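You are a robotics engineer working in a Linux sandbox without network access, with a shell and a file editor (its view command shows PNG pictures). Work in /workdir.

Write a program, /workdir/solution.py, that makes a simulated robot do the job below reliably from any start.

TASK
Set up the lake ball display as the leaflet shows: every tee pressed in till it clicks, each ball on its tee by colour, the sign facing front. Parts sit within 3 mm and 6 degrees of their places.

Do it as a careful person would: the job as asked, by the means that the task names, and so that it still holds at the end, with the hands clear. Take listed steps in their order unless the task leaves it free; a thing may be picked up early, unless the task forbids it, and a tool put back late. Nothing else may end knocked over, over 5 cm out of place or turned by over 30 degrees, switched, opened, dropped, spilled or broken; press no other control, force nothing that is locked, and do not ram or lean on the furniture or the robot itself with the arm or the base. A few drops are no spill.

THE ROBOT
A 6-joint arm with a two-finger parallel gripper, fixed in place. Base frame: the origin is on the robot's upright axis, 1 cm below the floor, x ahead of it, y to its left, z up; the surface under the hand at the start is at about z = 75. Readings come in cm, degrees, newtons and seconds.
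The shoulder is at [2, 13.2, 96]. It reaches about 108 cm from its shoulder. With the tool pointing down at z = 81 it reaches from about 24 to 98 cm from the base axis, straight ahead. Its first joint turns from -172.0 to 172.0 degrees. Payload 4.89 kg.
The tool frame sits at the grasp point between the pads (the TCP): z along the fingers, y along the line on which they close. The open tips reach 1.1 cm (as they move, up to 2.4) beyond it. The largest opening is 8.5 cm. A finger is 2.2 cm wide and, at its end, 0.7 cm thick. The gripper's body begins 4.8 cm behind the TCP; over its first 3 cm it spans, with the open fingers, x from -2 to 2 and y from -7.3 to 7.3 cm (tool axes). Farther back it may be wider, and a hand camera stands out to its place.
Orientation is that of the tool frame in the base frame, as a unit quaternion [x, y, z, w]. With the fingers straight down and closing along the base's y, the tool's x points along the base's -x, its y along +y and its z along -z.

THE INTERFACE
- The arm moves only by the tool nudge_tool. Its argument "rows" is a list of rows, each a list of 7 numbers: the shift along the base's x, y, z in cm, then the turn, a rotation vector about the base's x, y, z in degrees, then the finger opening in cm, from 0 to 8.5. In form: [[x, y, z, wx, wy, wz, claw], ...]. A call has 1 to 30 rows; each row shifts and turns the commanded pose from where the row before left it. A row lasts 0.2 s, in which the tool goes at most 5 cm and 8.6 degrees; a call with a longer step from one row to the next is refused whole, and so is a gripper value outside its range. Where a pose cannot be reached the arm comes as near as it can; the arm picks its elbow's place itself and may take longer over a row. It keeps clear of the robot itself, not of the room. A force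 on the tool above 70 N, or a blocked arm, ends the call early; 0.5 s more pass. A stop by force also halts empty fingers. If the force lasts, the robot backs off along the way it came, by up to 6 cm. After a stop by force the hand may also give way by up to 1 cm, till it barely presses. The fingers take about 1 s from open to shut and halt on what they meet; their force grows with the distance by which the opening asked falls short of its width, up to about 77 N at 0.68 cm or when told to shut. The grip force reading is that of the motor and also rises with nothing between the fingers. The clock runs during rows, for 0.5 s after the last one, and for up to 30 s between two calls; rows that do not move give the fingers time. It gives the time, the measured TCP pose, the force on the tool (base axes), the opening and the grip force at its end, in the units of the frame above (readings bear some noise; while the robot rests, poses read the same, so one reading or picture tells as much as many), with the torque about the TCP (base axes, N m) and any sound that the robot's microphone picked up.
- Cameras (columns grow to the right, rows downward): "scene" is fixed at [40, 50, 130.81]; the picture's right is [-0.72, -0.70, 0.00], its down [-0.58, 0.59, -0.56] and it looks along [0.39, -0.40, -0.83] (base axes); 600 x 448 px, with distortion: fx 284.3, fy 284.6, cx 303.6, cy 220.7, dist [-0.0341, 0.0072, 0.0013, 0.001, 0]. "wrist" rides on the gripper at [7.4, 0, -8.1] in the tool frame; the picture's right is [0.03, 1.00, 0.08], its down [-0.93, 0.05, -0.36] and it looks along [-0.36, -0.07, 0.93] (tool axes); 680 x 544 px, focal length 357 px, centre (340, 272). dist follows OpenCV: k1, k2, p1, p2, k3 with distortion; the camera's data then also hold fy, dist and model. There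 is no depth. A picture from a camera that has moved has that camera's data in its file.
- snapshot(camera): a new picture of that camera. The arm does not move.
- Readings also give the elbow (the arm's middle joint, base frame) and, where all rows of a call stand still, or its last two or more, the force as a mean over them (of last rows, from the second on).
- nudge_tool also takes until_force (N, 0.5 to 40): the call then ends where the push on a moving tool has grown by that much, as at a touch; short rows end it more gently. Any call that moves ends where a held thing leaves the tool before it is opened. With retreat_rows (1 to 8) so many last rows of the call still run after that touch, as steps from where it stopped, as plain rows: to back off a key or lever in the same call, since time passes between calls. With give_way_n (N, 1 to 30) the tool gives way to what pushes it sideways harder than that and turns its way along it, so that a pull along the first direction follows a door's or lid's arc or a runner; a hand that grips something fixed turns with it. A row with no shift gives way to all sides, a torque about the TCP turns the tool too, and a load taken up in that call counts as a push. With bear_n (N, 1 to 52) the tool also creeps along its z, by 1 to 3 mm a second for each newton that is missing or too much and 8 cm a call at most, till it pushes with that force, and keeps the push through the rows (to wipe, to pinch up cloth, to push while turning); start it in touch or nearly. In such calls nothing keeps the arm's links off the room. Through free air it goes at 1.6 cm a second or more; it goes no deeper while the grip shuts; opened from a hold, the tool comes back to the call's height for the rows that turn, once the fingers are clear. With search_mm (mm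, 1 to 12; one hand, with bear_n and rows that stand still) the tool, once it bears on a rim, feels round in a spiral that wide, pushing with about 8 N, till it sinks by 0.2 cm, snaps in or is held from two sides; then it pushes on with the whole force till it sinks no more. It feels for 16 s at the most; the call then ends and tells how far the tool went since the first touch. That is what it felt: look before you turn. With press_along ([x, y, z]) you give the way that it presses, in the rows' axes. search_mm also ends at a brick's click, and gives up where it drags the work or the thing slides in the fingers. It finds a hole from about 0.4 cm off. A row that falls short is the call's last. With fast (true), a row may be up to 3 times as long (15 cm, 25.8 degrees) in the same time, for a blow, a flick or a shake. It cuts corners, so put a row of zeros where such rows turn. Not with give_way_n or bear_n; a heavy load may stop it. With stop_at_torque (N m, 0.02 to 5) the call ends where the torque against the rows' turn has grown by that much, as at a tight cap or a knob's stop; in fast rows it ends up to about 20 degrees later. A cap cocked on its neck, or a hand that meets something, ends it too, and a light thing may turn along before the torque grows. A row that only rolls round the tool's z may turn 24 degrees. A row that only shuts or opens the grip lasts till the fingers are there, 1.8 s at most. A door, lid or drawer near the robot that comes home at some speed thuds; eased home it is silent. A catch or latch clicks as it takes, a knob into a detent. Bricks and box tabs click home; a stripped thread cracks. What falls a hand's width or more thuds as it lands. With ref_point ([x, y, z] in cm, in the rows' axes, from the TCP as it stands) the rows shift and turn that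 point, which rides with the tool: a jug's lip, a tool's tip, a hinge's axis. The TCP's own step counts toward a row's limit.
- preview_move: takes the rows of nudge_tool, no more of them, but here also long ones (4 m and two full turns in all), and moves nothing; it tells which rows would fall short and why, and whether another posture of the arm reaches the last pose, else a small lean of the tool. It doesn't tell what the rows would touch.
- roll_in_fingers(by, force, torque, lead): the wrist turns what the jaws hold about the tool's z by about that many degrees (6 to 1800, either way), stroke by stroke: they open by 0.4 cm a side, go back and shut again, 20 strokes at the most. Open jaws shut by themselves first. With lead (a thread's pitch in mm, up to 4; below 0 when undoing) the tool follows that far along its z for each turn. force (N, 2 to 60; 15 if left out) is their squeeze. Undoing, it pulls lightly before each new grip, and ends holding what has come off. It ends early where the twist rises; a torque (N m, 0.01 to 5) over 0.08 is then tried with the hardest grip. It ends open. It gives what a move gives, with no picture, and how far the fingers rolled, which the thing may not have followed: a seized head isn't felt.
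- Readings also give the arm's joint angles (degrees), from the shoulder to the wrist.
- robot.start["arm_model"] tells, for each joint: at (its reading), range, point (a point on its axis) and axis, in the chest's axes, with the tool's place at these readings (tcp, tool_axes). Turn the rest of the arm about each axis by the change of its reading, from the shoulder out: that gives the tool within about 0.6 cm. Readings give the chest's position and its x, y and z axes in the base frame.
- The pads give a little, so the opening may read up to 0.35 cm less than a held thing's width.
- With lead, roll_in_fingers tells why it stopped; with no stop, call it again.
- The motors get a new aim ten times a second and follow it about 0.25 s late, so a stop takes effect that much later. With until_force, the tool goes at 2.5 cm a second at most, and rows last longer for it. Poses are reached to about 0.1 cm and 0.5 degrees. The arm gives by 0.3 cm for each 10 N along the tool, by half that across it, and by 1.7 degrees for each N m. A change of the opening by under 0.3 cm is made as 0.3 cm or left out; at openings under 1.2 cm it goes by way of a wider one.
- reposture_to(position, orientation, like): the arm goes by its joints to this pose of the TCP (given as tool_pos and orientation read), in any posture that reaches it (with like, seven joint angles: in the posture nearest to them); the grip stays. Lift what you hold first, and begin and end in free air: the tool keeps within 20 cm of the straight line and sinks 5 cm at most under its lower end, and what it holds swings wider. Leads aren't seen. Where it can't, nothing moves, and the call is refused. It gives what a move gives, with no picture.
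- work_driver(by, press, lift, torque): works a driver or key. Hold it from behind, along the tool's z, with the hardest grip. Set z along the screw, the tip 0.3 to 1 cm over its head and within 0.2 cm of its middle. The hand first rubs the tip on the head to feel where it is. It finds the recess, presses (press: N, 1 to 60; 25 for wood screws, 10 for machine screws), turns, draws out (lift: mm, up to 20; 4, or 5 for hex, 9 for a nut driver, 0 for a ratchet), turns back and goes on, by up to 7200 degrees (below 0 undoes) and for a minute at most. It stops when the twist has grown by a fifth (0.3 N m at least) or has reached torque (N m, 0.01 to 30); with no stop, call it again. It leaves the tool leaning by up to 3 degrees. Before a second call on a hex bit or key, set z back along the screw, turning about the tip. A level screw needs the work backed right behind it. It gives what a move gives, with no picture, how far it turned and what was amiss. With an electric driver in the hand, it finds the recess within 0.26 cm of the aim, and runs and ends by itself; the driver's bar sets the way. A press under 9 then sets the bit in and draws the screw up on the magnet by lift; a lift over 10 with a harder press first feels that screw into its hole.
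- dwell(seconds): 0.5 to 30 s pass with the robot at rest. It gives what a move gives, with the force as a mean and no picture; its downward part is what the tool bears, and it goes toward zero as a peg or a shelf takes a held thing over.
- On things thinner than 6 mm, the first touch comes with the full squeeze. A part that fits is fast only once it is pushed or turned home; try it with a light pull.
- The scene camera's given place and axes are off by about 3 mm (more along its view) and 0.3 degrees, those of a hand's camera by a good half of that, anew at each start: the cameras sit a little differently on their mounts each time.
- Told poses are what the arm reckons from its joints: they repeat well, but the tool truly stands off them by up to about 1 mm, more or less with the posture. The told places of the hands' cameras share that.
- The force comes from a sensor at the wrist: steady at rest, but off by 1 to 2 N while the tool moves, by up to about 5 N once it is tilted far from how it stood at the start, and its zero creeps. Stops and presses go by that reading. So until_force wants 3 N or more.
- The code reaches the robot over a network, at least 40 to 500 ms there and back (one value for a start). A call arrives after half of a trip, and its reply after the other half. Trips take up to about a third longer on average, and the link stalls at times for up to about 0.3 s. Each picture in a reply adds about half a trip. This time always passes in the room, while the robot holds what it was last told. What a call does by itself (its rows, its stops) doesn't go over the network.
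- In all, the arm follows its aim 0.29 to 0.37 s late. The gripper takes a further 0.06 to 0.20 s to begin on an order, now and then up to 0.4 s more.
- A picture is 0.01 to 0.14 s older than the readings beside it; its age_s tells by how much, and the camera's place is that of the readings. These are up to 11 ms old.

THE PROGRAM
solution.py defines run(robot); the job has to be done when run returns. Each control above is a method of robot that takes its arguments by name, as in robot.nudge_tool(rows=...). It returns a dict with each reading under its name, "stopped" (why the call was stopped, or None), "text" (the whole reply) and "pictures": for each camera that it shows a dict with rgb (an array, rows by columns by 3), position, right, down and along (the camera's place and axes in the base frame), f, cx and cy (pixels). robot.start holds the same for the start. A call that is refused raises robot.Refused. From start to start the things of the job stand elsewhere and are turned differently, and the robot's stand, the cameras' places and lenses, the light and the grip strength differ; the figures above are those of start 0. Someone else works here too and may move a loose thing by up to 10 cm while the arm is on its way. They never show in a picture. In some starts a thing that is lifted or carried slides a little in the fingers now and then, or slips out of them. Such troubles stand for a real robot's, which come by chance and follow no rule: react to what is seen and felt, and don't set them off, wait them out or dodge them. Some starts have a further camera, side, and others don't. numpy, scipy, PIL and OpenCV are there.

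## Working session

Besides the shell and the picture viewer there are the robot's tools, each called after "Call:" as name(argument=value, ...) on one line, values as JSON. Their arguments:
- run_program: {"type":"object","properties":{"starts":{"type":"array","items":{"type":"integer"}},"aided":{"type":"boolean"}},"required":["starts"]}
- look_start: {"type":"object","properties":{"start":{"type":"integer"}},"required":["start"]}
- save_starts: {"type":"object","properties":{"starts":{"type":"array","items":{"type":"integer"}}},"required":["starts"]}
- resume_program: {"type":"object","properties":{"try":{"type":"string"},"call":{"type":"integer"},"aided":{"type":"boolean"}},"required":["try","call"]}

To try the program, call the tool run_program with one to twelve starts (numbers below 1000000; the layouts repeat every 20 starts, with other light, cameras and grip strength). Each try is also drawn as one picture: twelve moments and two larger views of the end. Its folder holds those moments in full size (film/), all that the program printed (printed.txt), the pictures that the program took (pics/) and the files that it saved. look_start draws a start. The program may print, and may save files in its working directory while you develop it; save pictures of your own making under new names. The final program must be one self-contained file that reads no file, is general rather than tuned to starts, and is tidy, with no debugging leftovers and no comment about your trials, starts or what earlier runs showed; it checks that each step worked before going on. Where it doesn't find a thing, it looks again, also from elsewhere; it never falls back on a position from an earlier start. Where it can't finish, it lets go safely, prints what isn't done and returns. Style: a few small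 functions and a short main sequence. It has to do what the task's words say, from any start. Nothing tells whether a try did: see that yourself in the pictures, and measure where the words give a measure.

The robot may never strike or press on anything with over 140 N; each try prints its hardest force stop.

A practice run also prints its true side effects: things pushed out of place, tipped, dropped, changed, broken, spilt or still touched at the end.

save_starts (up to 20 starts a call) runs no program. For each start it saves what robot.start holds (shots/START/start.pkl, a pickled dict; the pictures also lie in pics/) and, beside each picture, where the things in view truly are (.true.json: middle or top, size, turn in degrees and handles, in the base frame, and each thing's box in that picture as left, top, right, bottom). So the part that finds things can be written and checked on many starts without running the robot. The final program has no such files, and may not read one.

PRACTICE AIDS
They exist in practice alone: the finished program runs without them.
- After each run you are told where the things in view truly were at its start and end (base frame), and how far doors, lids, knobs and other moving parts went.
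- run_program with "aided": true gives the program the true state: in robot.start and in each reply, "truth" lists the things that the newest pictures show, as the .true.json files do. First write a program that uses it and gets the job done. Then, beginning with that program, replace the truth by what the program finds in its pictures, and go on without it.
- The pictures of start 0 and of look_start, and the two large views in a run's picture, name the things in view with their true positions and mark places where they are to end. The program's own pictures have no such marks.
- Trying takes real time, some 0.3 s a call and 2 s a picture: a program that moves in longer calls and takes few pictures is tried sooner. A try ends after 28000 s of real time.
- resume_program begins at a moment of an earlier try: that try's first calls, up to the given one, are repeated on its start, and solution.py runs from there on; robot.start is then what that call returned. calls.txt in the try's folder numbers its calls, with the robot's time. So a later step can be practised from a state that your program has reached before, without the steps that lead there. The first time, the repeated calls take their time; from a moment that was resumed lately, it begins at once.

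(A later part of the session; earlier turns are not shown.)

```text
[213] travel missed [ -5.6  -12.25 -32.19 -20.93  -4.81  26.68]
[213] SETBACK ball 4 the arm did not get there
[215] travel missed [ -5.6  -12.25 -32.2  -20.93  -4.81  26.68]
[216] travel missed [ -5.6  -12.25 -32.2  -20.93  -4.81  26.68]
[217] travel missed [ -5.6  -12.25 -32.2  -20.93  -4.81  26.68]
[217] SETBACK ball 4 the arm did not get there
[219] travel missed [ -5.6  -12.25 -32.2  -20.93  -4.81  26.68]
[220] travel missed [ -5.6  -12.25 -32.19 -20.93  -4.81  26.78]
[221] travel missed [ -5.6  -12.25 -32.2  -20.93  -4.81  26.78]
[221] SETBACK ball 5 the arm did not get there
[223] travel missed [ -5.6  -12.25 -32.2  -20.93  -4.81  26.78]
[224] travel missed [ -5.6  -12.25 -32.19 -20.93  -4.81  26.68]
[225] travel missed [ -5.6  -12.25 -32.2  -20.93  -4.81  26.68]
[225] SETBACK ball 5 the arm did not get there
[227] travel missed [ -5.6  -12.25 -32.2  -20.93  -4.81  26.68]
[228] travel missed [ -5.6  -12.25 -32.2  -20.93  -4.81  26.68]
[229] travel missed [ -5.6  -12.25 -32.2  -20.93  -4.81  26.68]
[229] SETBACK ball 5 the arm did not get there
[231] travel missed [-31.42   8.61 -13.95   0.23   0.05   0.63]
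[232] travel missed [-31.42   8.61 -13.95   0.23   0.05   0.63]
[233] travel missed [-31.42   8.61 -13.95   0.23   0.05   0.63]
Traceback (most recent call last):
  File "solution.py", line 1272, in run
    _run(Logged(robot))
    ~~~~^^^^^^^^^^^^^^^
  File "solution.py", line 1213, in run
    look_around(arm, bench, bench.base.middle + 5 * Z, 35, 3)
    ~~~~~~~~~~~^^^^^^^^^^^^^^^^^^^^^^^^^^^^^^^^^^^^^^^^^^^^^^
  File "solution.py", line 972, in look_around
    side = sides[arm.reach_any(cameras @ inv(arm.mount), bench.obstacles())]
                 ~~~~~~~~~~~~~^^^^^^^^^^^^^^^^^^^^^^^^^^^^^^^^^^^^^^^^^^^^^
  File "solution.py", line 909, in reach_any
    self.travel(postures[costs.argmin()], obstacles)
    ~~~~~~~~~~~^^^^^^^^^^^^^^^^^^^^^^^^^^^^^^^^^^^^^
  File "solution.py", line 901, in travel
    raise Setback("the arm did not get there")
<run_path>.Setback: the arm did not get there

[233] cpu 25.03

start 4: the program ran to its end; ended at 634 s after 309 calls; force stops 0; side effects: none; picture: runs/011_start4/film.png
truly, at the start (base frame, cm): display base middle [54.6, 24.7, 76.1], turned 21.0 degrees; long step middle [83.8, -1.2, 75.3], turned -178.0 degrees; tall step middle [75.5, 20.1, 76.4], turned 96.0 degrees; sample ball middle [64.5, 60.2, 76.9], turned -73.0 degrees; sample ball middle [72.4, 55.5, 76.9], turned -50.0 degrees; sample ball middle [67.9, 47.5, 76.9], turned -26.0 degrees; sample ball middle [66.2, 53.8, 76.9], turned 0.0 degrees; sample ball middle [74.1, 49.2, 76.9], turned 23.0 degrees; sample ball middle [70.8, 61.8, 76.9], turned 52.0 degrees; sign post middle [71.3, -13.5, 75.1], turned -80.0 degrees; sign post middle [75.3, -19.4, 75.1], turned -89.0 degrees; price sign middle [49.8, -10.5, 75.7], turned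 76.0 degrees; castle tee middle [40.1, 50.9, 76.6], turned 48.0 degrees; castle tee middle [38.6, 45.8, 76.6], turned 44.0 degrees; castle tee middle [41.2, 43.2, 76.6], turned -82.0 degrees; castle tee middle [44.1, 51.5, 76.6], turned -44.0 degrees
truly, at the end (base frame, cm): display base middle [54.7, 24.9, 76.1], turned 22.0 degrees; long step middle [55.3, 23.3, 77.6], turned -158.0 degrees; tall step middle [53.3, 28.3, 78.6], turned 22.0 degrees; sample ball middle [57.3, 18.5, 80.8], turned -97.0 degrees; sample ball middle [64.1, 21.3, 80.8], turned -42.0 degrees; sample ball middle [50.5, 15.7, 80.8], turned -93.0 degrees; sample ball middle [58.7, 24.8, 82.8], turned 8.0 degrees; sample ball middle [51.9, 21.9, 82.8], turned 136.0 degrees; sample ball middle [53.3, 28.3, 84.8], turned -77.0 degrees; sign post middle [58.9, 35.2, 82.1], turned 22.0 degrees; sign post middle [44.4, 29.2, 82.1], turned -158.0 degrees; price sign middle [51.7, 32.2, 89.6], turned 22.0 degrees; castle tee middle [50.5, 15.7, 77.0], turned 7.0 degrees; castle tee middle [51.9, 21.9, 79.0], turned -96.0 degrees; tee block middle [42.7, 47.4, 75.3], turned -82.0 degrees; ball board middle [69.3, 54.7, 74.9], turned -75.0 degrees
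, -2.27] stopped in row 8: it sank and bears again, or is held from two sides; the commanded pose is now the measured one
[220] searched [-0.06 -0.01 -0.05] [2.1, -0.4, 1.9]
[222] pressed False [-0.09 -0.02 -0.05] [1.9, -0.6, 1.8]
[225] check ('sign', 0) 0.85 [-0.14  0.08 -0.04]
[225] grip ball 3.02 [-0.   -0.    1.18] [ 0.  0. -1.] [ 70.84  61.76  78.13  -0.    90.   -25.  ]
[228] relook 0.95 [ 0.    0.05 -0.  ] 0.0
[230] gap 3.91 3.94 [-0.2, 0.1, 0.6]
[233] in hand 0.2 [ 0.04 -0.01  0.01] [-0. -0.  0.]
[233] base 1.0 [ 0.04 -0.03 -0.01] 0.07
[235] touch [-0.   -0.02  0.01] [0.2, -0.2, 0.3]
[238] check ('ball', 0) 0.58 [-0.04 -0.02  0.02]
[238] grip ball 1.12 [-0.    0.    1.18] [ 0. -0. -1.] [74.22 49.03 78.11 -0.   90.   56.53]
[241] relook 1.0 [-0.01  0.07 -0.  ] 0.0
[243] gap 3.91 3.94 [0.1, 0.2, 0.0]
[246] in hand 0.82 [0.01 0.02 0.05] [-0.  0.  0.]
[246] base 1.0 [-0.02  0.02  0.  ] -0.0
[248] touch [-0.01 -0.02 -0.03] [0.0, 0.1, 0.5]
[251] check ('ball', 1) 0.98 [ 0.03 -0.04 -0.  ]
[251] grip ball 1.03 [ 0.   -0.    1.18] [-0.  0. -1.] [  66.28   53.72   78.06    0.     90.   -102.85]
[254] relook 1.0 [-0.01  0.08  0.  ] 0.0
[256] gap 3.91 3.94 [-0.1, -0.5, 0.1]
[259] in hand 0.78 [-0.07 -0.03 -0.05] [-0.  0. -0.]
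[259] base 1.0 [ 0.    0.01 -0.01] 0.01
[261] touch [-0.  0. -0.] [-0.1, -0.3, 0.9]
[264] check ('ball', 2) 0.95 [ 0.   -0.02  0.02]
[264] grip ball 0.56 [-0.    0.    1.18] [ 0. -0. -1.] [  67.98   47.37   78.09    0.     90.   -137.5 ]
[267] relook 1.0 [-0.02  0.1  -0.  ] 0.0
[269] gap 3.91 3.94 [0.0, 0.1, -0.1]
[272] in hand 0.78 [-0.03 -0.02  0.04] [-0. -0.  0.]
[272] base 1.0 [ 0.03 -0.05 -0.02] -0.04
[274] touch [ 0.02 -0.02 -0.03] [-0.3, 0.2, 0.0]
[277] check ('ball', 3) 1.0 [-0.03 -0.01  0.01]
[277] grip ball 0.92 [ 0.   -0.    1.18] [-0.  0. -1.] [ 64.59  60.08  78.12   0.    90.   -98.47]
[280] relook 1.0 [ 0.01  0.09 -0.  ] 0.0
[282] gap 3.91 3.94 [0.1, 0.1, 0.0]
[285] in hand 0.77 [ 0.01 -0.04  0.05] [-0.  0. -0.]
[285] base 1.0 [-0.03 -0.   -0.01] 0.01
[287] touch [-0.01 -0.05  0.01] [0.0, 0.4, -0.1]
[290] check ('ball', 4) 0.97 [-0.01  0.02  0.02]
[290] grip ball 0.64 [-0.    0.    1.18] [ 0. -0. -1.] [  72.53   55.36   78.15    0.     90.   -104.14]
[293] relook 1.0 [ 0.03  0.06 -0.  ] 0.0
[295] gap 3.91 3.94 [-0.3, 0.1, 0.0]
[298] in hand 0.88 [-0.02 -0.04  0.06] [-0.  0. -0.]
[298] base 1.0 [0.02 0.04 0.  ] 0.02
[300] touch [0.   0.06 0.03] [0.2, -0.4, 0.0]
[303] check ('ball', 5) 0.97 [ 0.   -0.02  0.03]
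[309] cpu 32.31

start 5: the program ran to its end; ended at 354 s after 252 calls; force stops 0; side effects: none; picture: runs/011_start5/film.png
truly, at the start (base frame, cm): display base middle [53.1, 18.5, 76.3], turned -73.0 degrees; long step middle [56.2, -11.1, 75.5], turned -160.0 degrees; tall step middle [33.9, 17.2, 76.6], turned 138.0 degrees; sample ball middle [47.1, 55.5, 77.2], turned -92.0 degrees; sample ball middle [53.4, 48.6, 77.2], turned -67.0 degrees; sample ball middle [46.6, 42.3, 77.2], turned -42.0 degrees; sample ball middle [46.8, 48.9, 77.2], turned -17.0 degrees; sample ball middle [53.2, 42.0, 77.2], turned 8.0 degrees; sample ball middle [53.7, 55.2, 77.2], turned 33.0 degrees; sign post middle [58.3, -22.7, 75.2], turned -79.0 degrees; sign post middle [42.8, -27.6, 75.2], turned -84.0 degrees; price sign middle [36.4, -4.7, 75.9], turned 81.0 degrees; castle tee middle [32.7, 50.7, 76.8], turned 151.0 degrees; castle tee middle [30.6, 47.4, 76.8], turned 162.0 degrees; castle tee middle [28.4, 44.1, 76.8], turned -123.0 degrees; castle tee middle [36.2, 48.5, 76.8], turned 20.0 degrees
truly, at the end (base frame, cm): display base middle [53.1, 18.5, 76.3], turned -73.0 degrees; long step middle [51.5, 18.1, 77.8], turned -73.0 degrees; tall step middle [56.7, 19.6, 78.8], turned 107.0 degrees; sample ball middle [47.1, 55.5, 77.2], turned -92.0 degrees; sample ball middle [53.4, 48.6, 77.2], turned -67.0 degrees; sample ball middle [46.6, 42.3, 77.2], turned -42.0 degrees; sample ball middle [46.8, 48.9, 77.2], turned -17.0 degrees; sample ball middle [53.2, 42.0, 77.2], turned 8.0 degrees; sample ball middle [53.7, 55.2, 77.2], turned 33.0 degrees; sign post middle [58.3, -22.7, 75.2], turned -79.0 degrees; sign post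 middle [42.8, -27.6, 75.2], turned -84.0 degrees; price sign middle [36.4, -4.7, 75.9], turned 81.0 degrees; castle tee middle [32.7, 50.7, 76.8], turned 151.0 degrees; castle tee middle [30.6, 47.4, 76.8], turned 162.0 degrees; castle tee middle [28.4, 44.1, 76.8], turned -123.0 degrees; castle tee middle [36.2, 48.5, 76.8], turned 20.0 degrees
  -2.35 -10.25 -17.43  -2.81   7.78]
[224] SETBACK ball 3 the arm did not get there
[226] travel missed [ -2.16  -2.35 -10.25 -17.43  -2.81   7.78]
[227] travel missed [ -2.16  -2.35 -10.25 -17.43  -2.81   7.78]
[228] travel missed [ -2.16  -2.35 -10.25 -17.43  -2.81   7.78]
[228] SETBACK ball 4 the arm did not get there
[230] travel missed [ -2.16  -2.35 -10.25 -17.43  -2.81   7.78]
[231] travel missed [ -2.16  -2.35 -10.25 -17.43  -2.81   7.78]
[232] travel missed [ -2.16  -2.35 -10.25 -17.43  -2.81   7.78]
[232] SETBACK ball 4 the arm did not get there
[234] travel missed [ -2.15  -2.35 -10.25 -17.43  -2.81   7.78]
[235] travel missed [ -2.15  -2.35 -10.25 -17.43  -2.81   7.78]
[236] travel missed [ -2.16  -2.35 -10.25 -17.43  -2.81   7.78]
[236] SETBACK ball 4 the arm did not get there
[238] travel missed [ -2.16  -2.35 -10.25 -17.43  -2.81   7.78]
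[239] travel missed [ -2.16  -2.35 -10.25 -17.43  -2.81   7.78]
[240] travel missed [ -2.15  -2.35 -10.25 -17.43  -2.81   7.78]
[240] SETBACK ball 5 the arm did not get there
[242] travel missed [ -2.16  -2.35 -10.25 -17.43  -2.81   7.78]
[243] travel missed [ -2.16  -2.35 -10.25 -17.43  -2.81   7.78]
[244] travel missed [ -2.16  -2.35 -10.25 -17.43  -2.81   7.78]
[244] SETBACK ball 5 the arm did not get there
[246] travel missed [ -2.16  -2.35 -10.25 -17.43  -2.81   7.78]
[247] travel missed [ -2.16  -2.35 -10.25 -17.43  -2.81   7.78]
[248] travel missed [ -2.15  -2.35 -10.25 -17.43  -2.81   7.78]
[248] SETBACK ball 5 the arm did not get there
[250] travel missed [-16.82  22.61   8.94   0.05   0.9    8.33]
[251] travel missed [-16.82  22.61   8.94   0.05   0.9    8.33]
[252] travel missed [-16.83  22.61   8.94   0.05   0.9    8.33]
Traceback (most recent call last):
  File "solution.py", line 1272, in run
    _run(Logged(robot))
    ~~~~^^^^^^^^^^^^^^^
  File "solution.py", line 1213, in run
    look_around(arm, bench, bench.base.middle + 5 * Z, 35, 3)
    ~~~~~~~~~~~^^^^^^^^^^^^^^^^^^^^^^^^^^^^^^^^^^^^^^^^^^^^^^
  File "solution.py", line 972, in look_around
    side = sides[arm.reach_any(cameras @ inv(arm.mount), bench.obstacles())]
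                 ~~~~~~~~~~~~~^^^^^^^^^^^^^^^^^^^^^^^^^^^^^^^^^^^^^^^^^^^^^
  File "solution.py", line 909, in reach_any
    self.travel(postures[costs.argmin()], obstacles)
    ~~~~~~~~~~~^^^^^^^^^^^^^^^^^^^^^^^^^^^^^^^^^^^^^
  File "solution.py", line 901, in travel
    raise Setback("the arm did not get there")
<run_path>.Setback: the arm did not get there

[252] cpu 30.59

start 6: the program ran to its end; ended at 627 s after 287 calls; force stops 3, the hardest at 95 N; side effects: none; picture: runs/011_start6/film.png
truly, at the start (base frame, cm): display base middle [54.1, 22.8, 76.3], turned -81.0 degrees; long step middle [63.0, -1.6, 75.4], turned -83.0 degrees; tall step middle [70.6, 8.0, 76.5], turned -99.0 degrees; sample ball middle [60.8, 56.3, 77.2], turned -88.0 degrees; sample ball middle [67.6, 49.9, 77.2], turned -63.0 degrees; sample ball middle [61.2, 43.1, 77.2], turned -38.0 degrees; sample ball middle [61.0, 49.7, 77.2], turned -13.0 degrees; sample ball middle [67.8, 43.3, 77.2], turned 12.0 degrees; sample ball middle [67.4, 56.5, 77.2], turned 37.0 degrees; sign post middle [63.3, -17.0, 75.1], turned -91.0 degrees; sign post middle [74.8, -25.0, 75.1], turned -56.0 degrees; price sign middle [48.5, -4.8, 75.8], turned 56.0 degrees; castle tee middle [46.7, 54.0, 76.8], turned 115.0 degrees; castle tee middle [45.8, 49.9, 76.8], turned 47.0 degrees; castle tee middle [44.8, 45.8, 76.8], turned -103.0 degrees; castle tee middle [51.0, 53.0, 76.8], turned 84.0 degrees
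truly, at the end (base frame, cm): display base middle [54.1, 22.8, 76.3], turned -81.0 degrees; long step middle [52.3, 22.5, 77.8], turned -81.0 degrees; tall step middle [58.1, 23.4, 78.9], turned -81.0 degrees; sample ball middle [45.4, 29.5, 81.3], turned 176.0 degrees; sample ball middle [48.0, 13.7, 81.3], turned -69.0 degrees; sample ball middle [46.7, 21.6, 81.4], turned -59.0 degrees; sample ball middle [51.7, 26.4, 83.5], turned -17.0 degrees; sample ball middle [52.9, 18.5, 83.6], turned -70.0 degrees; sample ball middle [58.1, 23.4, 85.7], turned 76.0 degrees; sign post middle [63.9, 15.8, 82.8], turned -81.0 degrees; sign post middle [61.3, 32.5, 82.8], turned -81.0 degrees; price sign middle [62.6, 24.3, 90.8], turned -81.0 degrees; castle tee middle [48.0, 13.7, 77.2], turned 77.0 degrees; castle tee middle [52.9, 18.5, 79.5], turned 10.0 degrees; castle tee middle [51.7, 26.4, 79.4], turned -141.0 degrees; castle tee middle [58.1, 23.4, 81.6], turned -119.0 degrees
3 -0.02 -0.01] -0.0
[191] gap 5.61 5.59 [0.3, 0.2, 2.1]
[195] in hand 0.88 [-0.02  0.03  0.11] [-0.03 -0.27 -0.02]
[195] base 0.28 [0.14 0.02 0.  ] -0.14
[197] touch [0.11 0.06 0.09] [-3.7, 1.0, 5.0]
[199] pressed False [0.08 0.05 0.24] [-3.8, 1.4, 4.1]
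[202] check ('sign', 0) 0.75 [0.3  0.05 0.02]
[202] grip ball 3.64 [-0.    0.    1.13] [ 0. -0. -1.] [  67.35   56.65   78.37    0.     90.   -101.51]
[206] relook 0.8 [-0.03 -0.04 -0.  ] 0.0
[208] gap 4.22 4.26 [0.0, 0.0, 1.3]
[211] in hand 0.27 [-0.02 -0.   -0.03] [ 0. -0. -0.]
[211] base 1.0 [-0.   -0.02  0.  ] 0.04
[213] touch [ 0.02 -0.04 -0.05] [0.0, -0.3, 0.8]
[216] check ('ball', 0) 0.67 [ 0.01 -0.04  0.02]
[216] grip ball 1.02 [ 0.   -0.    1.13] [-0.  0. -1.] [  60.96   49.82   78.38    0.     90.   -103.22]
[219] relook 1.0 [0.02 0.01 0.  ] 0.0
[221] gap 4.22 4.26 [0.1, 0.3, 1.5]
[224] in hand 0.82 [-0.05 -0.03  0.02] [ 0. -0. -0.]
[224] base 1.0 [ 0.04  0.04 -0.  ] 0.02
[226] touch [ 0.04 -0.   -0.03] [0.6, 0.2, 1.2]
[229] check ('ball', 1) 0.95 [-0.06 -0.02  0.01]
[229] grip ball 0.81 [-0.    0.    1.13] [ 0. -0. -1.] [  67.78   43.41   78.39    0.     90.   -110.13]
[232] relook 1.0 [-0.01  0.01  0.  ] 0.0
[234] gap 4.22 4.26 [0.3, -0.8, 3.9]
[237] in hand 0.77 [-0.09 -0.02 -0.01] [-0. -0.  0.]
[237] base 1.0 [ 0.03 -0.02  0.  ] -0.03
[239] touch [0.07 0.02 0.11] [-0.5, 0.2, 1.9]
[242] check ('ball', 2) 1.0 [-0.06 -0.02  0.05]
[242] grip ball 0.52 [0.   0.   1.13] [-0. -0. -1.] [ 60.73  56.43  78.37   0.    90.   -53.94]
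[245] relook 1.0 [0.04 0.02 0.  ] 0.0
[247] gap 4.22 4.26 [0.2, -0.2, 0.8]
[250] in hand 0.73 [ 0.03  0.01 -0.03] [0. 0. 0.]
[250] base 1.0 [-0.05 -0.01 -0.01] -0.05
[252] touch [-0.02  0.02 -0.06] [0.9, -0.4, 0.6]
[255] check ('ball', 3) 1.0 [-0.01  0.01  0.01]
[255] grip ball 0.76 [0.   0.   1.13] [-0. -0. -1.] [61.17 43.21 78.37  0.   90.   -2.96]
[258] relook 1.0 [0.04 0.02 0.  ] 0.0
[260] gap 4.22 4.26 [0.2, 0.3, 1.0]
[263] in hand 0.82 [ 0.01  0.   -0.04] [-0. -0. -0.]
[263] base 1.0 [-0.01  0.01 -0.01] 0.01
[265] touch [0.05 0.02 0.14] [0.7, -0.3, 1.3]
[268] check ('ball', 4) 1.0 [ 0.02 -0.03  0.05]
[268] grip ball 0.42 [-0.   -0.    1.13] [ 0.  0. -1.] [67.57 50.01 78.4  -0.   90.   -0.64]
[271] relook 1.0 [ 0.04  0.01 -0.  ] 0.0
[273] gap 4.22 4.26 [0.3, -0.2, 0.8]
[276] in hand 0.85 [-0.01 -0.02 -0.01] [ 0. -0. -0.]
[276] base 1.0 [ 0.04 -0.01  0.01] 0.01
[278] touch [ 0.07 -0.03  0.  ] [-0.7, -0.1, 1.1]
[281] check ('ball', 5) 1.0 [-0.05 -0.04  0.  ]
[287] cpu 21.5

start 7: the program ran to its end; ended at 640 s after 296 calls; force stops 0; side effects: none; picture: runs/011_start7/film.png
truly, at the start (base frame, cm): display base middle [52.1, 19.0, 76.6], turned 99.0 degrees; long step middle [57.2, -6.1, 75.8], turned -13.0 degrees; tall step middle [31.3, 15.3, 76.9], turned 131.0 degrees; sample ball middle [42.8, 50.0, 77.5], turned -50.0 degrees; sample ball middle [51.8, 49.0, 77.5], turned -25.0 degrees; sample ball middle [51.2, 39.9, 77.5], turned 0.0 degrees; sample ball middle [47.0, 45.0, 77.5], turned 25.0 degrees; sample ball middle [56.0, 43.9, 77.5], turned 50.0 degrees; sample ball middle [47.5, 54.0, 77.5], turned 75.0 degrees; sign post middle [63.9, -16.1, 75.6], turned -53.0 degrees; sign post middle [48.3, -21.6, 75.6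], turned -38.0 degrees; price sign middle [35.4, -3.8, 76.4], turned 99.0 degrees; castle tee middle [24.1, 49.5, 77.1], turned -54.0 degrees; castle tee middle [26.5, 46.4, 77.1], turned -53.0 degrees; castle tee middle [28.8, 43.3, 77.1], turned -112.0 degrees; castle tee middle [27.4, 51.9, 77.1], turned -53.0 degrees
truly, at the end (base frame, cm): display base middle [52.0, 19.0, 76.6], turned 99.0 degrees; long step middle [53.6, 19.2, 78.1], turned 98.0 degrees; tall step middle [48.3, 18.5, 79.1], turned 99.0 degrees; sample ball middle [57.7, 27.3, 81.3], turned -56.0 degrees; sample ball middle [58.8, 20.0, 81.3], turned -29.0 degrees; sample ball middle [59.9, 12.7, 81.3], turned 84.0 degrees; sample ball middle [54.2, 15.6, 83.3], turned -29.0 degrees; sample ball middle [53.1, 22.9, 83.3], turned -76.0 degrees; sample ball middle [48.3, 18.5, 85.4], turned 89.0 degrees; sign post middle [42.9, 25.7, 82.6], turned 101.0 degrees; sign post middle [45.2, 10.0, 82.6], turned -82.0 degrees; price sign middle [44.5, 18.5, 91.3], turned 102.0 degrees; castle tee middle [57.7, 27.3, 77.5], turned -105.0 degrees; castle tee middle [58.8, 20.0, 77.5], turned -162.0 degrees; castle tee middle [54.2, 15.6, 79.5], turned -163.0 degrees; castle tee middle [48.3, 18.5, 81.5], turned -105.0 degrees
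 -0.7, 3.6]
[207] searched [-0.    0.09  2.16] [-0.6, -1.1, 1.2]
[209] pressed False [-0.01  0.04  2.12] [0.1, -0.7, 2.0]
[211] !! the wrist leant on something, up to 46 N stops so far: 1 stopped in row 5: the arm was blocked; the commanded pose is now the measured one
[212] check ('sign', 0) 0.1 [-0.03 -0.19  0.15]
[212] grip ball 1.6 [ 0.   -0.    1.18] [-0.  0. -1.] [47.49 53.97 78.93 -0.   90.   41.1 ]
[215] relook 0.87 [-0.03  0.07 -0.01] 0.0
[217] gap 3.93 3.95 [0.8, -0.4, 0.2]
[220] in hand 0.0 [0. 0. 0.] [ 0.  0. -0.]
[220] base 0.98 [-0.13  0.04 -0.01] -0.78
[222] touch [0.04 0.02 0.19] [-0.1, -0.1, 0.5]
[225] check ('ball', 0) 0.3 [ 0.   -0.02 -0.  ]
[225] grip ball 1.18 [-0.    0.    1.18] [ 0.  0. -1.] [46.98 44.94 78.87 -0.   90.   34.91]
[228] relook 1.0 [-0.01  0.04 -0.  ] 0.0
[230] gap 3.93 3.95 [-0.2, -0.1, 0.5]
[233] in hand 0.72 [-0.07  0.02  0.16] [-0. -0.  0.]
[233] base 1.0 [-0.03 -0.02 -0.02] -0.11
[235] touch [ 0.06  0.05 -0.03] [-0.3, -0.2, 0.6]
[238] check ('ball', 1) 0.98 [ 0.03 -0.   -0.02]
[238] grip ball 1.11 [-0.    0.    1.18] [ 0.  0. -1.] [56.01 43.9  78.84 -0.   90.   29.66]
[241] relook 1.0 [-0.08  0.04 -0.  ] 0.0
[243] gap 3.93 3.95 [-0.2, -0.3, 0.5]
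[246] in hand 0.85 [-0.07 -0.03  0.13] [ 0. -0.  0.]
[246] base 1.0 [-0.   -0.01 -0.02] 0.1
[248] touch [ 0.04  0.03 -0.07] [-0.5, 0.2, 0.2]
[251] check ('ball', 2) 0.95 [ 0.05 -0.01 -0.02]
[251] grip ball 0.73 [-0.   -0.    1.18] [ 0.  0. -1.] [ 51.23  39.92  78.83  -0.    90.   133.59]
[254] relook 1.0 [ 0.09  0.06 -0.  ] 0.0
[256] gap 3.93 3.95 [0.1, -0.5, 0.8]
[259] in hand 0.68 [-0.11  0.05  0.1 ] [ 0.  0. -0.]
[259] base 1.0 [ 0.05 -0.    0.02] -0.06
[261] touch [ 0.02 -0.   -0.04] [0.4, -0.4, 0.2]
[264] check ('ball', 3) 0.98 [-0.02 -0.   -0.03]
[264] grip ball 0.92 [0.   0.   1.18] [-0. -0. -1.] [51.72 48.94 78.86 -0.   90.   20.41]
[267] relook 1.0 [ 0.04  0.04 -0.  ] 0.0
[269] gap 3.93 3.95 [0.0, -0.1, 0.2]
[272] in hand 0.88 [-0.04  0.02  0.16] [0. 0. 0.]
[272] base 1.0 [-0.02  0.01 -0.  ] 0.11
[274] touch [ 0.09 -0.02 -0.06] [-0.5, -0.6, 0.4]
[277] check ('ball', 4) 0.97 [-0.   -0.03 -0.02]
[277] grip ball 0.51 [-0.   -0.    1.18] [ 0.  0. -1.] [42.72 49.99 78.84 -0.   90.   -3.78]
[280] relook 1.0 [ 0.03  0.01 -0.  ] 0.0
[282] gap 3.93 3.95 [-0.2, -0.6, 0.8]
[285] in hand 0.9 [-0.07  0.03  0.17] [-0.  0. -0.]
[285] base 1.0 [-0.01 -0.03  0.  ] -0.05
[287] touch [ 0.03  0.05 -0.06] [0.0, -0.4, 0.6]
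[290] check ('ball', 5) 1.0 [ 0.02 -0.   -0.03]
[296] cpu 23.18

start 8: the program ran to its end; ended at 584 s after 290 calls; force stops 0; side effects: none; picture: runs/011_start8/film.png
truly, at the start (base frame, cm): display base middle [45.3, 12.3, 76.2], turned -170.0 degrees; long step middle [69.3, -14.2, 75.4], turned -170.0 degrees; tall step middle [53.3, -7.7, 76.4], turned 29.0 degrees; sample ball middle [55.0, 52.5, 77.1], turned -101.0 degrees; sample ball middle [60.2, 44.8, 77.1], turned -76.0 degrees; sample ball middle [52.4, 39.6, 77.1], turned -52.0 degrees; sample ball middle [53.7, 46.1, 77.1], turned -26.0 degrees; sample ball middle [58.9, 38.3, 77.1], turned -1.0 degrees; sample ball middle [61.5, 51.2, 77.1], turned 24.0 degrees; sign post middle [51.1, -14.8, 75.1], turned -71.0 degrees; sign post middle [53.1, -24.6, 75.1], turned -106.0 degrees; price sign middle [36.1, -14.8, 75.8], turned 98.0 degrees; leaflet middle [79.2, 17.9, 87.7], turned -84.0 degrees
truly, at the end (base frame, cm): display base middle [45.3, 12.3, 76.2], turned -170.0 degrees; long step middle [45.1, 14.0, 77.7], turned -170.0 degrees; tall step middle [46.0, 8.6, 78.7], turned 9.0 degrees; sample ball middle [44.1, 19.2, 80.9], turned -122.0 degrees; sample ball middle [36.7, 18.0, 80.9], turned -66.0 degrees; sample ball middle [51.5, 20.5, 80.9], turned -132.0 degrees; sample ball middle [41.4, 13.3, 83.0], turned -107.0 degrees; sample ball middle [48.8, 14.6, 83.0], turned -78.0 degrees; sample ball middle [46.0, 8.6, 85.1], turned -177.0 degrees; sign post middle [54.5, 5.8, 82.3], turned -170.0 degrees; sign post middle [34.8, 9.3, 77.4], turned -77.0 degrees; price sign middle [50.5, -11.6, 74.7], turned 160.0 degrees; castle tee middle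 [36.7, 18.0, 77.1], turned 54.0 degrees; castle tee middle [51.5, 20.5, 77.1], turned -104.0 degrees; castle tee middle [46.0, 8.6, 81.2], turned 48.0 degrees; castle tee middle [41.4, 13.3, 79.1], turned 145.0 degrees
truly, parts that move: cash box lid turns from 0 (shut) to 105 (open) degrees: -0 at the start, -0 to -0 on the way, -0 at the end
 ] -0.03
[194] gap 5.24 5.24 [-0.6, 0.1, 6.4]
[197] in hand 0.54 [-0.28 -0.1   0.06] [ 0.4  -0.63 -0.1 ]
[197] base 0.0 [0. 0. 0.] 0.0
[199] touch [0.03 0.02 2.4 ] [0.7, 1.1, 3.5]
[201] searched [-0.13 -0.29  2.36] [0.5, 1.0, 4.0]
[203] pressed False [-0.14 -0.26  2.38] [0.5, 0.7, 3.3]
[204] !! heard: thud
[206] check ('sign', 0) 0.1 [-0.01 -0.04  0.02]
[206] grip ball 2.17 [ 0.   -0.    1.17] [-0.  0. -1.] [61.4  51.21 78.31 -0.   90.   92.52]
[209] relook 0.9 [0.13 0.06 0.  ] 0.0
[211] gap 3.95 4.0 [0.5, -0.6, 0.5]
[214] in hand 0.73 [0.01 0.   0.02] [ 0. -0. -0.]
[214] base 1.0 [0.03 0.03 0.  ] -0.04
[216] touch [ 0.04 -0.01 -0.03] [0.4, 0.2, 0.6]
[219] check ('ball', 0) 1.0 [ 0.01 -0.02  0.03]
[219] grip ball 1.01 [-0.    0.    1.17] [ 0. -0. -1.] [ 58.86  38.24  78.33   0.    90.   -95.97]
[222] relook 1.0 [0.01 0.09 0.  ] 0.0
[224] gap 3.95 4.0 [0.5, 0.3, 2.7]
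[227] in hand 0.75 [0.03 0.02 0.11] [-0. -0. -0.]
[227] base 1.0 [-0.01 -0.02  0.  ] -0.03
[229] touch [ 0.02 -0.06 -0.07] [0.2, 0.1, 0.6]
[232] check ('ball', 1) 1.0 [ 0.03 -0.    0.03]
[232] grip ball 0.97 [0.   0.   1.17] [-0. -0. -1.] [ 53.64  46.04  78.36   0.    90.   -12.65]
[235] relook 1.0 [ 0.06  0.05 -0.  ] 0.0
[237] gap 3.95 4.0 [0.1, -0.1, 0.2]
[240] in hand 0.78 [-0.03 -0.01 -0.02] [-0.  0.  0.]
[240] base 0.9 [0.03 0.01 0.01] 0.04
[242] touch [-0.01  0.01  0.04] [0.2, -0.3, 0.3]
[245] check ('ball', 2) 1.0 [0.03 0.   0.04]
[245] grip ball 0.54 [ 0.   -0.    1.17] [-0.  0. -1.] [52.36 39.57 78.36 -0.   90.   42.78]
[248] relook 1.0 [ 0.05  0.06 -0.  ] 0.0
[250] gap 3.95 4.0 [0.0, 0.0, 0.2]
[253] in hand 0.75 [-0.06  0.   -0.27] [-0. -0. -0.]
[253] base 1.0 [-0.01  0.01  0.01] -0.04
[255] touch [ 0.02 -0.03 -0.06] [0.0, -0.5, 0.2]
[258] check ('ball', 3) 1.0 [0.   0.04 0.04]
[258] grip ball 0.86 [-0.    0.    1.17] [ 0. -0. -1.] [54.92 52.51 78.32  0.   90.   96.27]
[261] relook 1.0 [0.13 0.03 0.  ] 0.0
[263] gap 3.95 4.0 [0.6, -0.2, 0.3]
[266] in hand 0.85 [ 0.06  0.02 -0.04] [ 0. -0.  0.]
[266] base 0.87 [0.01 0.02 0.  ] -0.01
[268] touch [ 0.02  0.04 -0.01] [0.3, -0.2, 0.8]
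[271] check ('ball', 4) 1.0 [-0.03  0.02  0.03]
[271] grip ball 0.53 [-0.    0.    1.17] [ 0. -0. -1.] [60.15 44.73 78.3  -0.   90.   88.56]
[274] relook 1.0 [0.07 0.01 0.  ] 0.0
[276] gap 3.95 4.0 [0.0, 0.1, 0.6]
[279] in hand 0.82 [ 0.04  0.03 -0.05] [0. 0. 0.]
[279] base 1.0 [0.   0.01 0.  ] 0.04
[281] touch [0.06 0.02 0.  ] [-0.1, -0.4, 0.7]
[284] check ('ball', 5) 1.0 [-0.03  0.01  0.03]
[290] cpu 19.06

start 9: the program ran to its end; ended at 628 s after 308 calls; force stops 0; side effects: none; picture: runs/011_start9/film.png
truly, at the start (base frame, cm): display base middle [72.6, 19.1, 75.7], turned -17.0 degrees; long step middle [69.1, -9.3, 74.9], turned -102.0 degrees; tall step middle [82.1, -13.0, 76.0], turned 24.0 degrees; sample ball middle [77.7, 50.6, 76.7], turned -98.0 degrees; sample ball middle [83.0, 43.2, 76.7], turned -73.0 degrees; sample ball middle [75.9, 37.7, 76.7], turned -50.0 degrees; sample ball middle [76.8, 44.1, 76.7], turned -23.0 degrees; sample ball middle [82.0, 36.7, 76.7], turned 2.0 degrees; sample ball middle [83.9, 49.7, 76.7], turned 26.0 degrees; sign post middle [57.5, -18.0, 74.6], turned -112.0 degrees; sign post middle [58.2, -25.9, 74.6], turned -104.0 degrees; price sign middle [51.3, 0.1, 75.3], turned 66.0 degrees; castle tee middle [64.1, 51.1, 76.2], turned 124.0 degrees; castle tee middle [62.6, 44.7, 76.2], turned -72.0 degrees; castle tee middle [60.6, 41.1, 76.2], turned -167.0 degrees; castle tee middle [68.3, 46.3, 76.2], turned -118.0 degrees
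truly, at the end (base frame, cm): display base middle [72.6, 19.1, 75.7], turned -17.0 degrees; long step middle [72.1, 17.4, 77.2], turned -18.0 degrees; tall step middle [73.8, 22.8, 78.3], turned -17.0 degrees; sample ball middle [77.9, 9.8, 80.6], turned -115.0 degrees; sample ball middle [70.4, 12.1, 80.6], turned -90.0 degrees; sample ball middle [62.9, 14.5, 80.6], turned -128.0 degrees; sample ball middle [68.4, 18.6, 82.8], turned -86.0 degrees; sample ball middle [75.8, 16.2, 82.8], turned -15.0 degrees; sample ball middle [73.8, 22.8, 84.9], turned 65.0 degrees; sign post middle [83.0, 24.7, 82.1], turned 163.0 degrees; sign post middle [67.2, 29.6, 82.1], turned -17.0 degrees; price sign middle [75.4, 27.0, 89.9], turned -17.0 degrees; castle tee middle [68.4, 18.6, 78.7], turned 107.0 degrees; castle tee middle [62.9, 14.5, 76.6], turned -120.0 degrees; castle tee middle [75.8, 16.2, 78.7], turned 176.0 degrees; castle tee middle [73.8, 22.8, 80.9], turned -136.0 degrees
.1   0.01  0.1 ] [-0.07  0.18  0.2 ]
[214] base 0.0 [0. 0. 0.] 0.0
[216] touch [-0.04  0.01  2.41] [2.8, 1.5, 0.4]
[218] searched [ 0.33 -0.33  2.36] [2.9, 2.2, 2.4]
[220] pressed False [ 0.39 -0.24  0.75] [2.9, 2.5, 0.6]
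[223] check ('sign', 0) 0.73 [ 0.   -0.36  0.03]
[223] grip ball 3.79 [-0.29 -0.08  1.11] [ 0.25  0.07 -0.97] [ 83.55  49.6   77.82 -14.79  92.55   9.58]
[227] relook 0.98 [ 0.   -0.02 -0.01] 0.0
[229] gap 4.12 4.15 [0.0, 1.4, 1.4]
[232] in hand 0.67 [-0.05 -0.04  0.15] [-0. -0. -0.]
[232] base 1.0 [-0.01  0.01 -0.03] -0.14
[234] touch [ 0.   -0.02 -0.07] [0.3, 0.1, -0.8]
[237] check ('ball', 0) 0.88 [ 0.02 -0.01 -0.02]
[237] grip ball 1.14 [-0.    0.    1.15] [ 0. -0. -1.] [ 76.69  44.06  77.87   0.    90.   -97.32]
[240] relook 1.0 [ 0.12 -0.01 -0.  ] 0.0
[242] gap 4.12 4.15 [-0.5, 0.9, 0.5]
[245] in hand 0.6 [-0.33 -0.02 -0.17] [ 0. -0.  0.]
[245] base 1.0 [-0.03 -0.   -0.03] -0.02
[247] touch [-0.01  0.1  -0.31] [-0.2, 0.1, -0.3]
[250] check ('ball', 1) 1.0 [ 0.04 -0.02  0.04]
[250] grip ball 0.93 [ 0.   -0.    1.15] [-0.  0. -1.] [  81.93   36.72   77.8     0.     90.   -118.33]
[253] relook 1.0 [0.05 0.02 0.  ] 0.0
[255] gap 4.12 4.15 [-0.1, -0.9, 0.6]
[258] in hand 0.78 [ 0.02 -0.04  0.03] [0. 0. 0.]
[258] base 1.0 [ 0.02  0.02 -0.01] 0.01
[260] touch [ 0.02 -0.02 -0.03] [0.2, 0.2, 0.8]
[263] check ('ball', 2) 0.93 [ 0.04 -0.06  0.05]
[263] grip ball 0.54 [-0.    0.    1.15] [ 0. -0. -1.] [  75.79   37.66   77.82    0.     90.   -116.38]
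[266] relook 1.0 [ 0.08  0.01 -0.  ] 0.0
[268] gap 4.12 4.15 [-0.4, 0.3, -0.3]
[271] in hand 0.75 [-0.06 -0.    0.02] [-0.  0. -0.]
[271] base 1.0 [-0.02 -0.03 -0.  ] -0.06
[273] touch [-0.    0.03  0.01] [-0.5, 0.1, 0.0]
[276] check ('ball', 3) 1.0 [-0.02 -0.04  0.03]
[276] grip ball 1.19 [0.   0.   1.15] [-0. -0. -1.] [ 82.85  43.17  77.86   0.    90.   -69.42]
[279] relook 1.0 [ 0.1  -0.01 -0.  ] 0.0
[281] gap 4.12 4.15 [-0.4, 0.6, 2.7]
[284] in hand 0.73 [-0.01 -0.06  0.06] [ 0. -0. -0.]
[284] base 1.0 [-0.01 -0.02  0.01] 0.04
[286] touch [ 0.04 -0.    0.02] [0.1, -0.2, 0.0]
[289] check ('ball', 4) 1.0 [ 0.03 -0.02  0.04]
[289] grip ball 0.78 [ 0.   -0.    1.15] [-0.  0. -1.] [ 77.62  50.56  77.85  -0.    90.   -78.58]
[292] relook 1.0 [ 0.15  0.02 -0.  ] 0.0
[294] gap 4.12 4.15 [-0.8, 0.2, 3.5]
[297] in hand 0.8 [-0.09 -0.01  0.01] [ 0.  0. -0.]
[297] base 1.0 [ 0.03  0.   -0.  ] -0.0
[299] touch [0.02 0.03 0.02] [-0.3, 0.0, 0.9]
[302] check ('ball', 5) 1.0 [ 0.04 -0.06  0.04]
[308] cpu 26.87

start 10: the program ran to its end; ended at 601 s after 283 calls; force stops 2, the hardest at 196 N; side effects: stall ball6 is still touched; picture: runs/011_start10/film.png
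truly, at the start (base frame, cm): display base middle [52.6, 14.9, 76.9], turned -109.0 degrees; long step middle [53.7, -11.3, 76.0], turned -84.0 degrees; tall step middle [28.7, 13.0, 77.1], turned 106.0 degrees; sample ball middle [45.5, 49.7, 77.7], turned -90.0 degrees; sample ball middle [52.1, 43.3, 77.7], turned -65.0 degrees; sample ball middle [45.6, 36.8, 77.7], turned -39.0 degrees; sample ball middle [45.6, 43.3, 77.7], turned -15.0 degrees; sample ball middle [52.1, 36.9, 77.7], turned 11.0 degrees; sample ball middle [52.0, 49.8, 77.7], turned 35.0 degrees; sign post middle [62.0, -22.6, 75.8], turned -87.0 degrees; sign post middle [62.5, -28.1, 75.8], turned -84.0 degrees; price sign middle [35.7, -13.2, 76.4], turned -82.0 degrees; castle tee middle [28.0, 45.5, 77.3], turned 18.0 degrees; castle tee middle [26.5, 41.8, 77.3], turned -165.0 degrees; castle tee middle [25.1, 38.0, 77.3], turned 148.0 degrees; castle tee middle [34.3, 40.0, 75.6], turned -150.0 degrees
truly, at the end (base frame, cm): display base middle [52.4, 14.9, 76.9], turned -109.0 degrees; long step middle [50.8, 15.5, 78.3], turned -109.0 degrees; tall step middle [55.9, 13.7, 79.4], turned -109.0 degrees; sample ball middle [45.5, 49.7, 77.7], turned -90.0 degrees; sample ball middle [52.1, 43.3, 77.7], turned -65.0 degrees; sample ball middle [45.6, 36.8, 77.7], turned -39.0 degrees; sample ball middle [45.6, 43.3, 77.7], turned -15.0 degrees; sample ball middle [52.1, 36.9, 77.7], turned 11.0 degrees; sample ball middle [52.0, 49.8, 82.7], turned 35.0 degrees; sign post middle [62.7, 19.8, 83.0], turned 71.0 degrees; sign post middle [57.5, 4.6, 83.0], turned 71.0 degrees; price sign middle [60.2, 12.4, 90.7], turned -109.0 degrees; castle tee middle [45.6, 17.2, 77.7],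 turned -16.0 degrees; castle tee middle [49.6, 11.9, 79.9], turned 79.0 degrees; castle tee middle [52.0, 19.1, 79.8], turned 105.0 degrees; castle tee middle [43.1, 10.0, 77.8], turned 120.0 degrees
4 -0.01]
[148] grip tee 13.66 [2.21 0.   2.42] [-0.82  0.   -0.57] [36.42 41.25 77.85 34.83 86.6   4.87]
[151] relook 0.78 [ 0.03  0.01 -0.  ] 0.0
[153] gap 1.23 1.23 [1.3, 0.2, -0.5]
[156] in hand 0.63 [-0.01  0.03  0.04] [-0.03 -0.    0.04]
[156] base 0.68 [-0.23 -0.08 -0.  ] -0.02
[158] touch [0.07 0.04 0.9 ] [-1.6, -0.2, -0.5]
[161] check ('tee', 5) 0.98 [ 0.55 -0.34  0.01]
[165] examined post 0  []
[169] examined post 1 [ 62.05 -22.6   75.79] [0.0]
[169] grip post 3.15 [0.   1.95 0.95] [-0.   -0.71 -0.71] [ 61.1  -22.64  77.74 -31.86  56.36 -41.71]
[172] relook 1.0 [0.02 0.02 0.  ] 0.05
[174] gap 1.52 1.52 [-2.3, -0.3, 0.9]
[177] in hand 0.94 [ 0.02  0.01 -0.03] [-0.19  0.07 -0.05]
[177] base 1.0 [ 0.28  0.07 -0.  ] 0.06
[179] touch [-0.03 -0.02 -0.04] [-1.5, -0.4, 0.5]
[181] pressed False [-0.   -0.02 -0.06] [-1.2, -1.0, 3.1]
[184] check ('post', 0) 0.85 [-0.08  0.04 -0.  ]
[184] SETBACK post 1 the place is out of reach
[197] stock si po po WYYWWO
[201] examined post 1 [ 62.52 -28.1   75.77] [0.0]
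[201] grip post 3.59 [0.   1.95 0.95] [-0.   -0.71 -0.71] [ 61.58 -28.21  77.72 -26.48  52.18 129.09]
[205] relook 0.22 [ 0.52 -0.6  -0.  ] -0.43
[205] SETBACK post 1 it is no longer where it was
[219] stock si po po WYYWWO
[223] examined post 1 [ 57.36 -31.45  75.8 ] [0.0]
[223] grip post 3.51 [0.   1.95 0.95] [-0.   -0.71 -0.71] [ 56.41 -31.51  77.76 -23.17  50.28 123.81]
[227] relook 0.9 [-0.12  0.05  0.  ] 0.0
[229] gap 1.52 1.52 [-2.4, -0.9, 0.8]
[232] in hand 0.73 [-0.08 -0.02 -0.01] [ 0.02 -0.24  0.2 ]
[232] base 0.96 [ 0.02 -0.08  0.01] 0.05
[234] touch [-0.02 -0.01  0.14] [-2.4, -1.1, 1.0]
[236] pressed False [ 0.01 -0.01  0.12] [-0.6, -0.9, 3.7]
[239] check ('post', 1) 0.8 [ 0.05  0.01 -0.02]
[243] examined sign 0  []
[256] stock si WYYWOW
[260] examined sign 1 [ 35.7  -13.24  76.41] [-0.0]
[260] grip sign 4.68 [ 3.   -1.06  0.  ] [ 0.  1. -0.] [ 36.14 -16.2   77.46   0.    90.    30.23]
[263] relook 0.97 [ 0.03  0.04 -0.  ] 0.02
[265] gap 5.32 5.32 [-0.1, -0.6, -0.3]
[269] in hand 0.86 [-0.25 -0.01  0.08] [-0.    0.36  0.05]
[269] base 0.0 [0. 0. 0.] 0.0
[271] touch [ 0.05 -0.02 -0.03] [-4.3, -1.5, 0.5]
[273] pressed False [ 0.03  0.03 -0.03] [-4.0, -1.8, 2.4]
[276] check ('sign', 0) 0.96 [ 0.12  0.08 -0.05]
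[276] grip ball 2.69 [-0.15 -0.26  1.12] [ 0.13  0.22 -0.97] [ 51.83  49.43  78.9  166.54 -83.31 -25.97]
[279] relook 1.0 [ 0.01  0.1  -0.  ] 0.0
[281] gap 4.05 4.05 [-0.4, 0.4, 0.5]
[282] SETBACK ball 0 there is no free path
[283] cpu 45.68

start 111: the program ran to its end; ended at 730 s after 364 calls; force stops 0; side effects: none; picture: runs/011_start111/film.png
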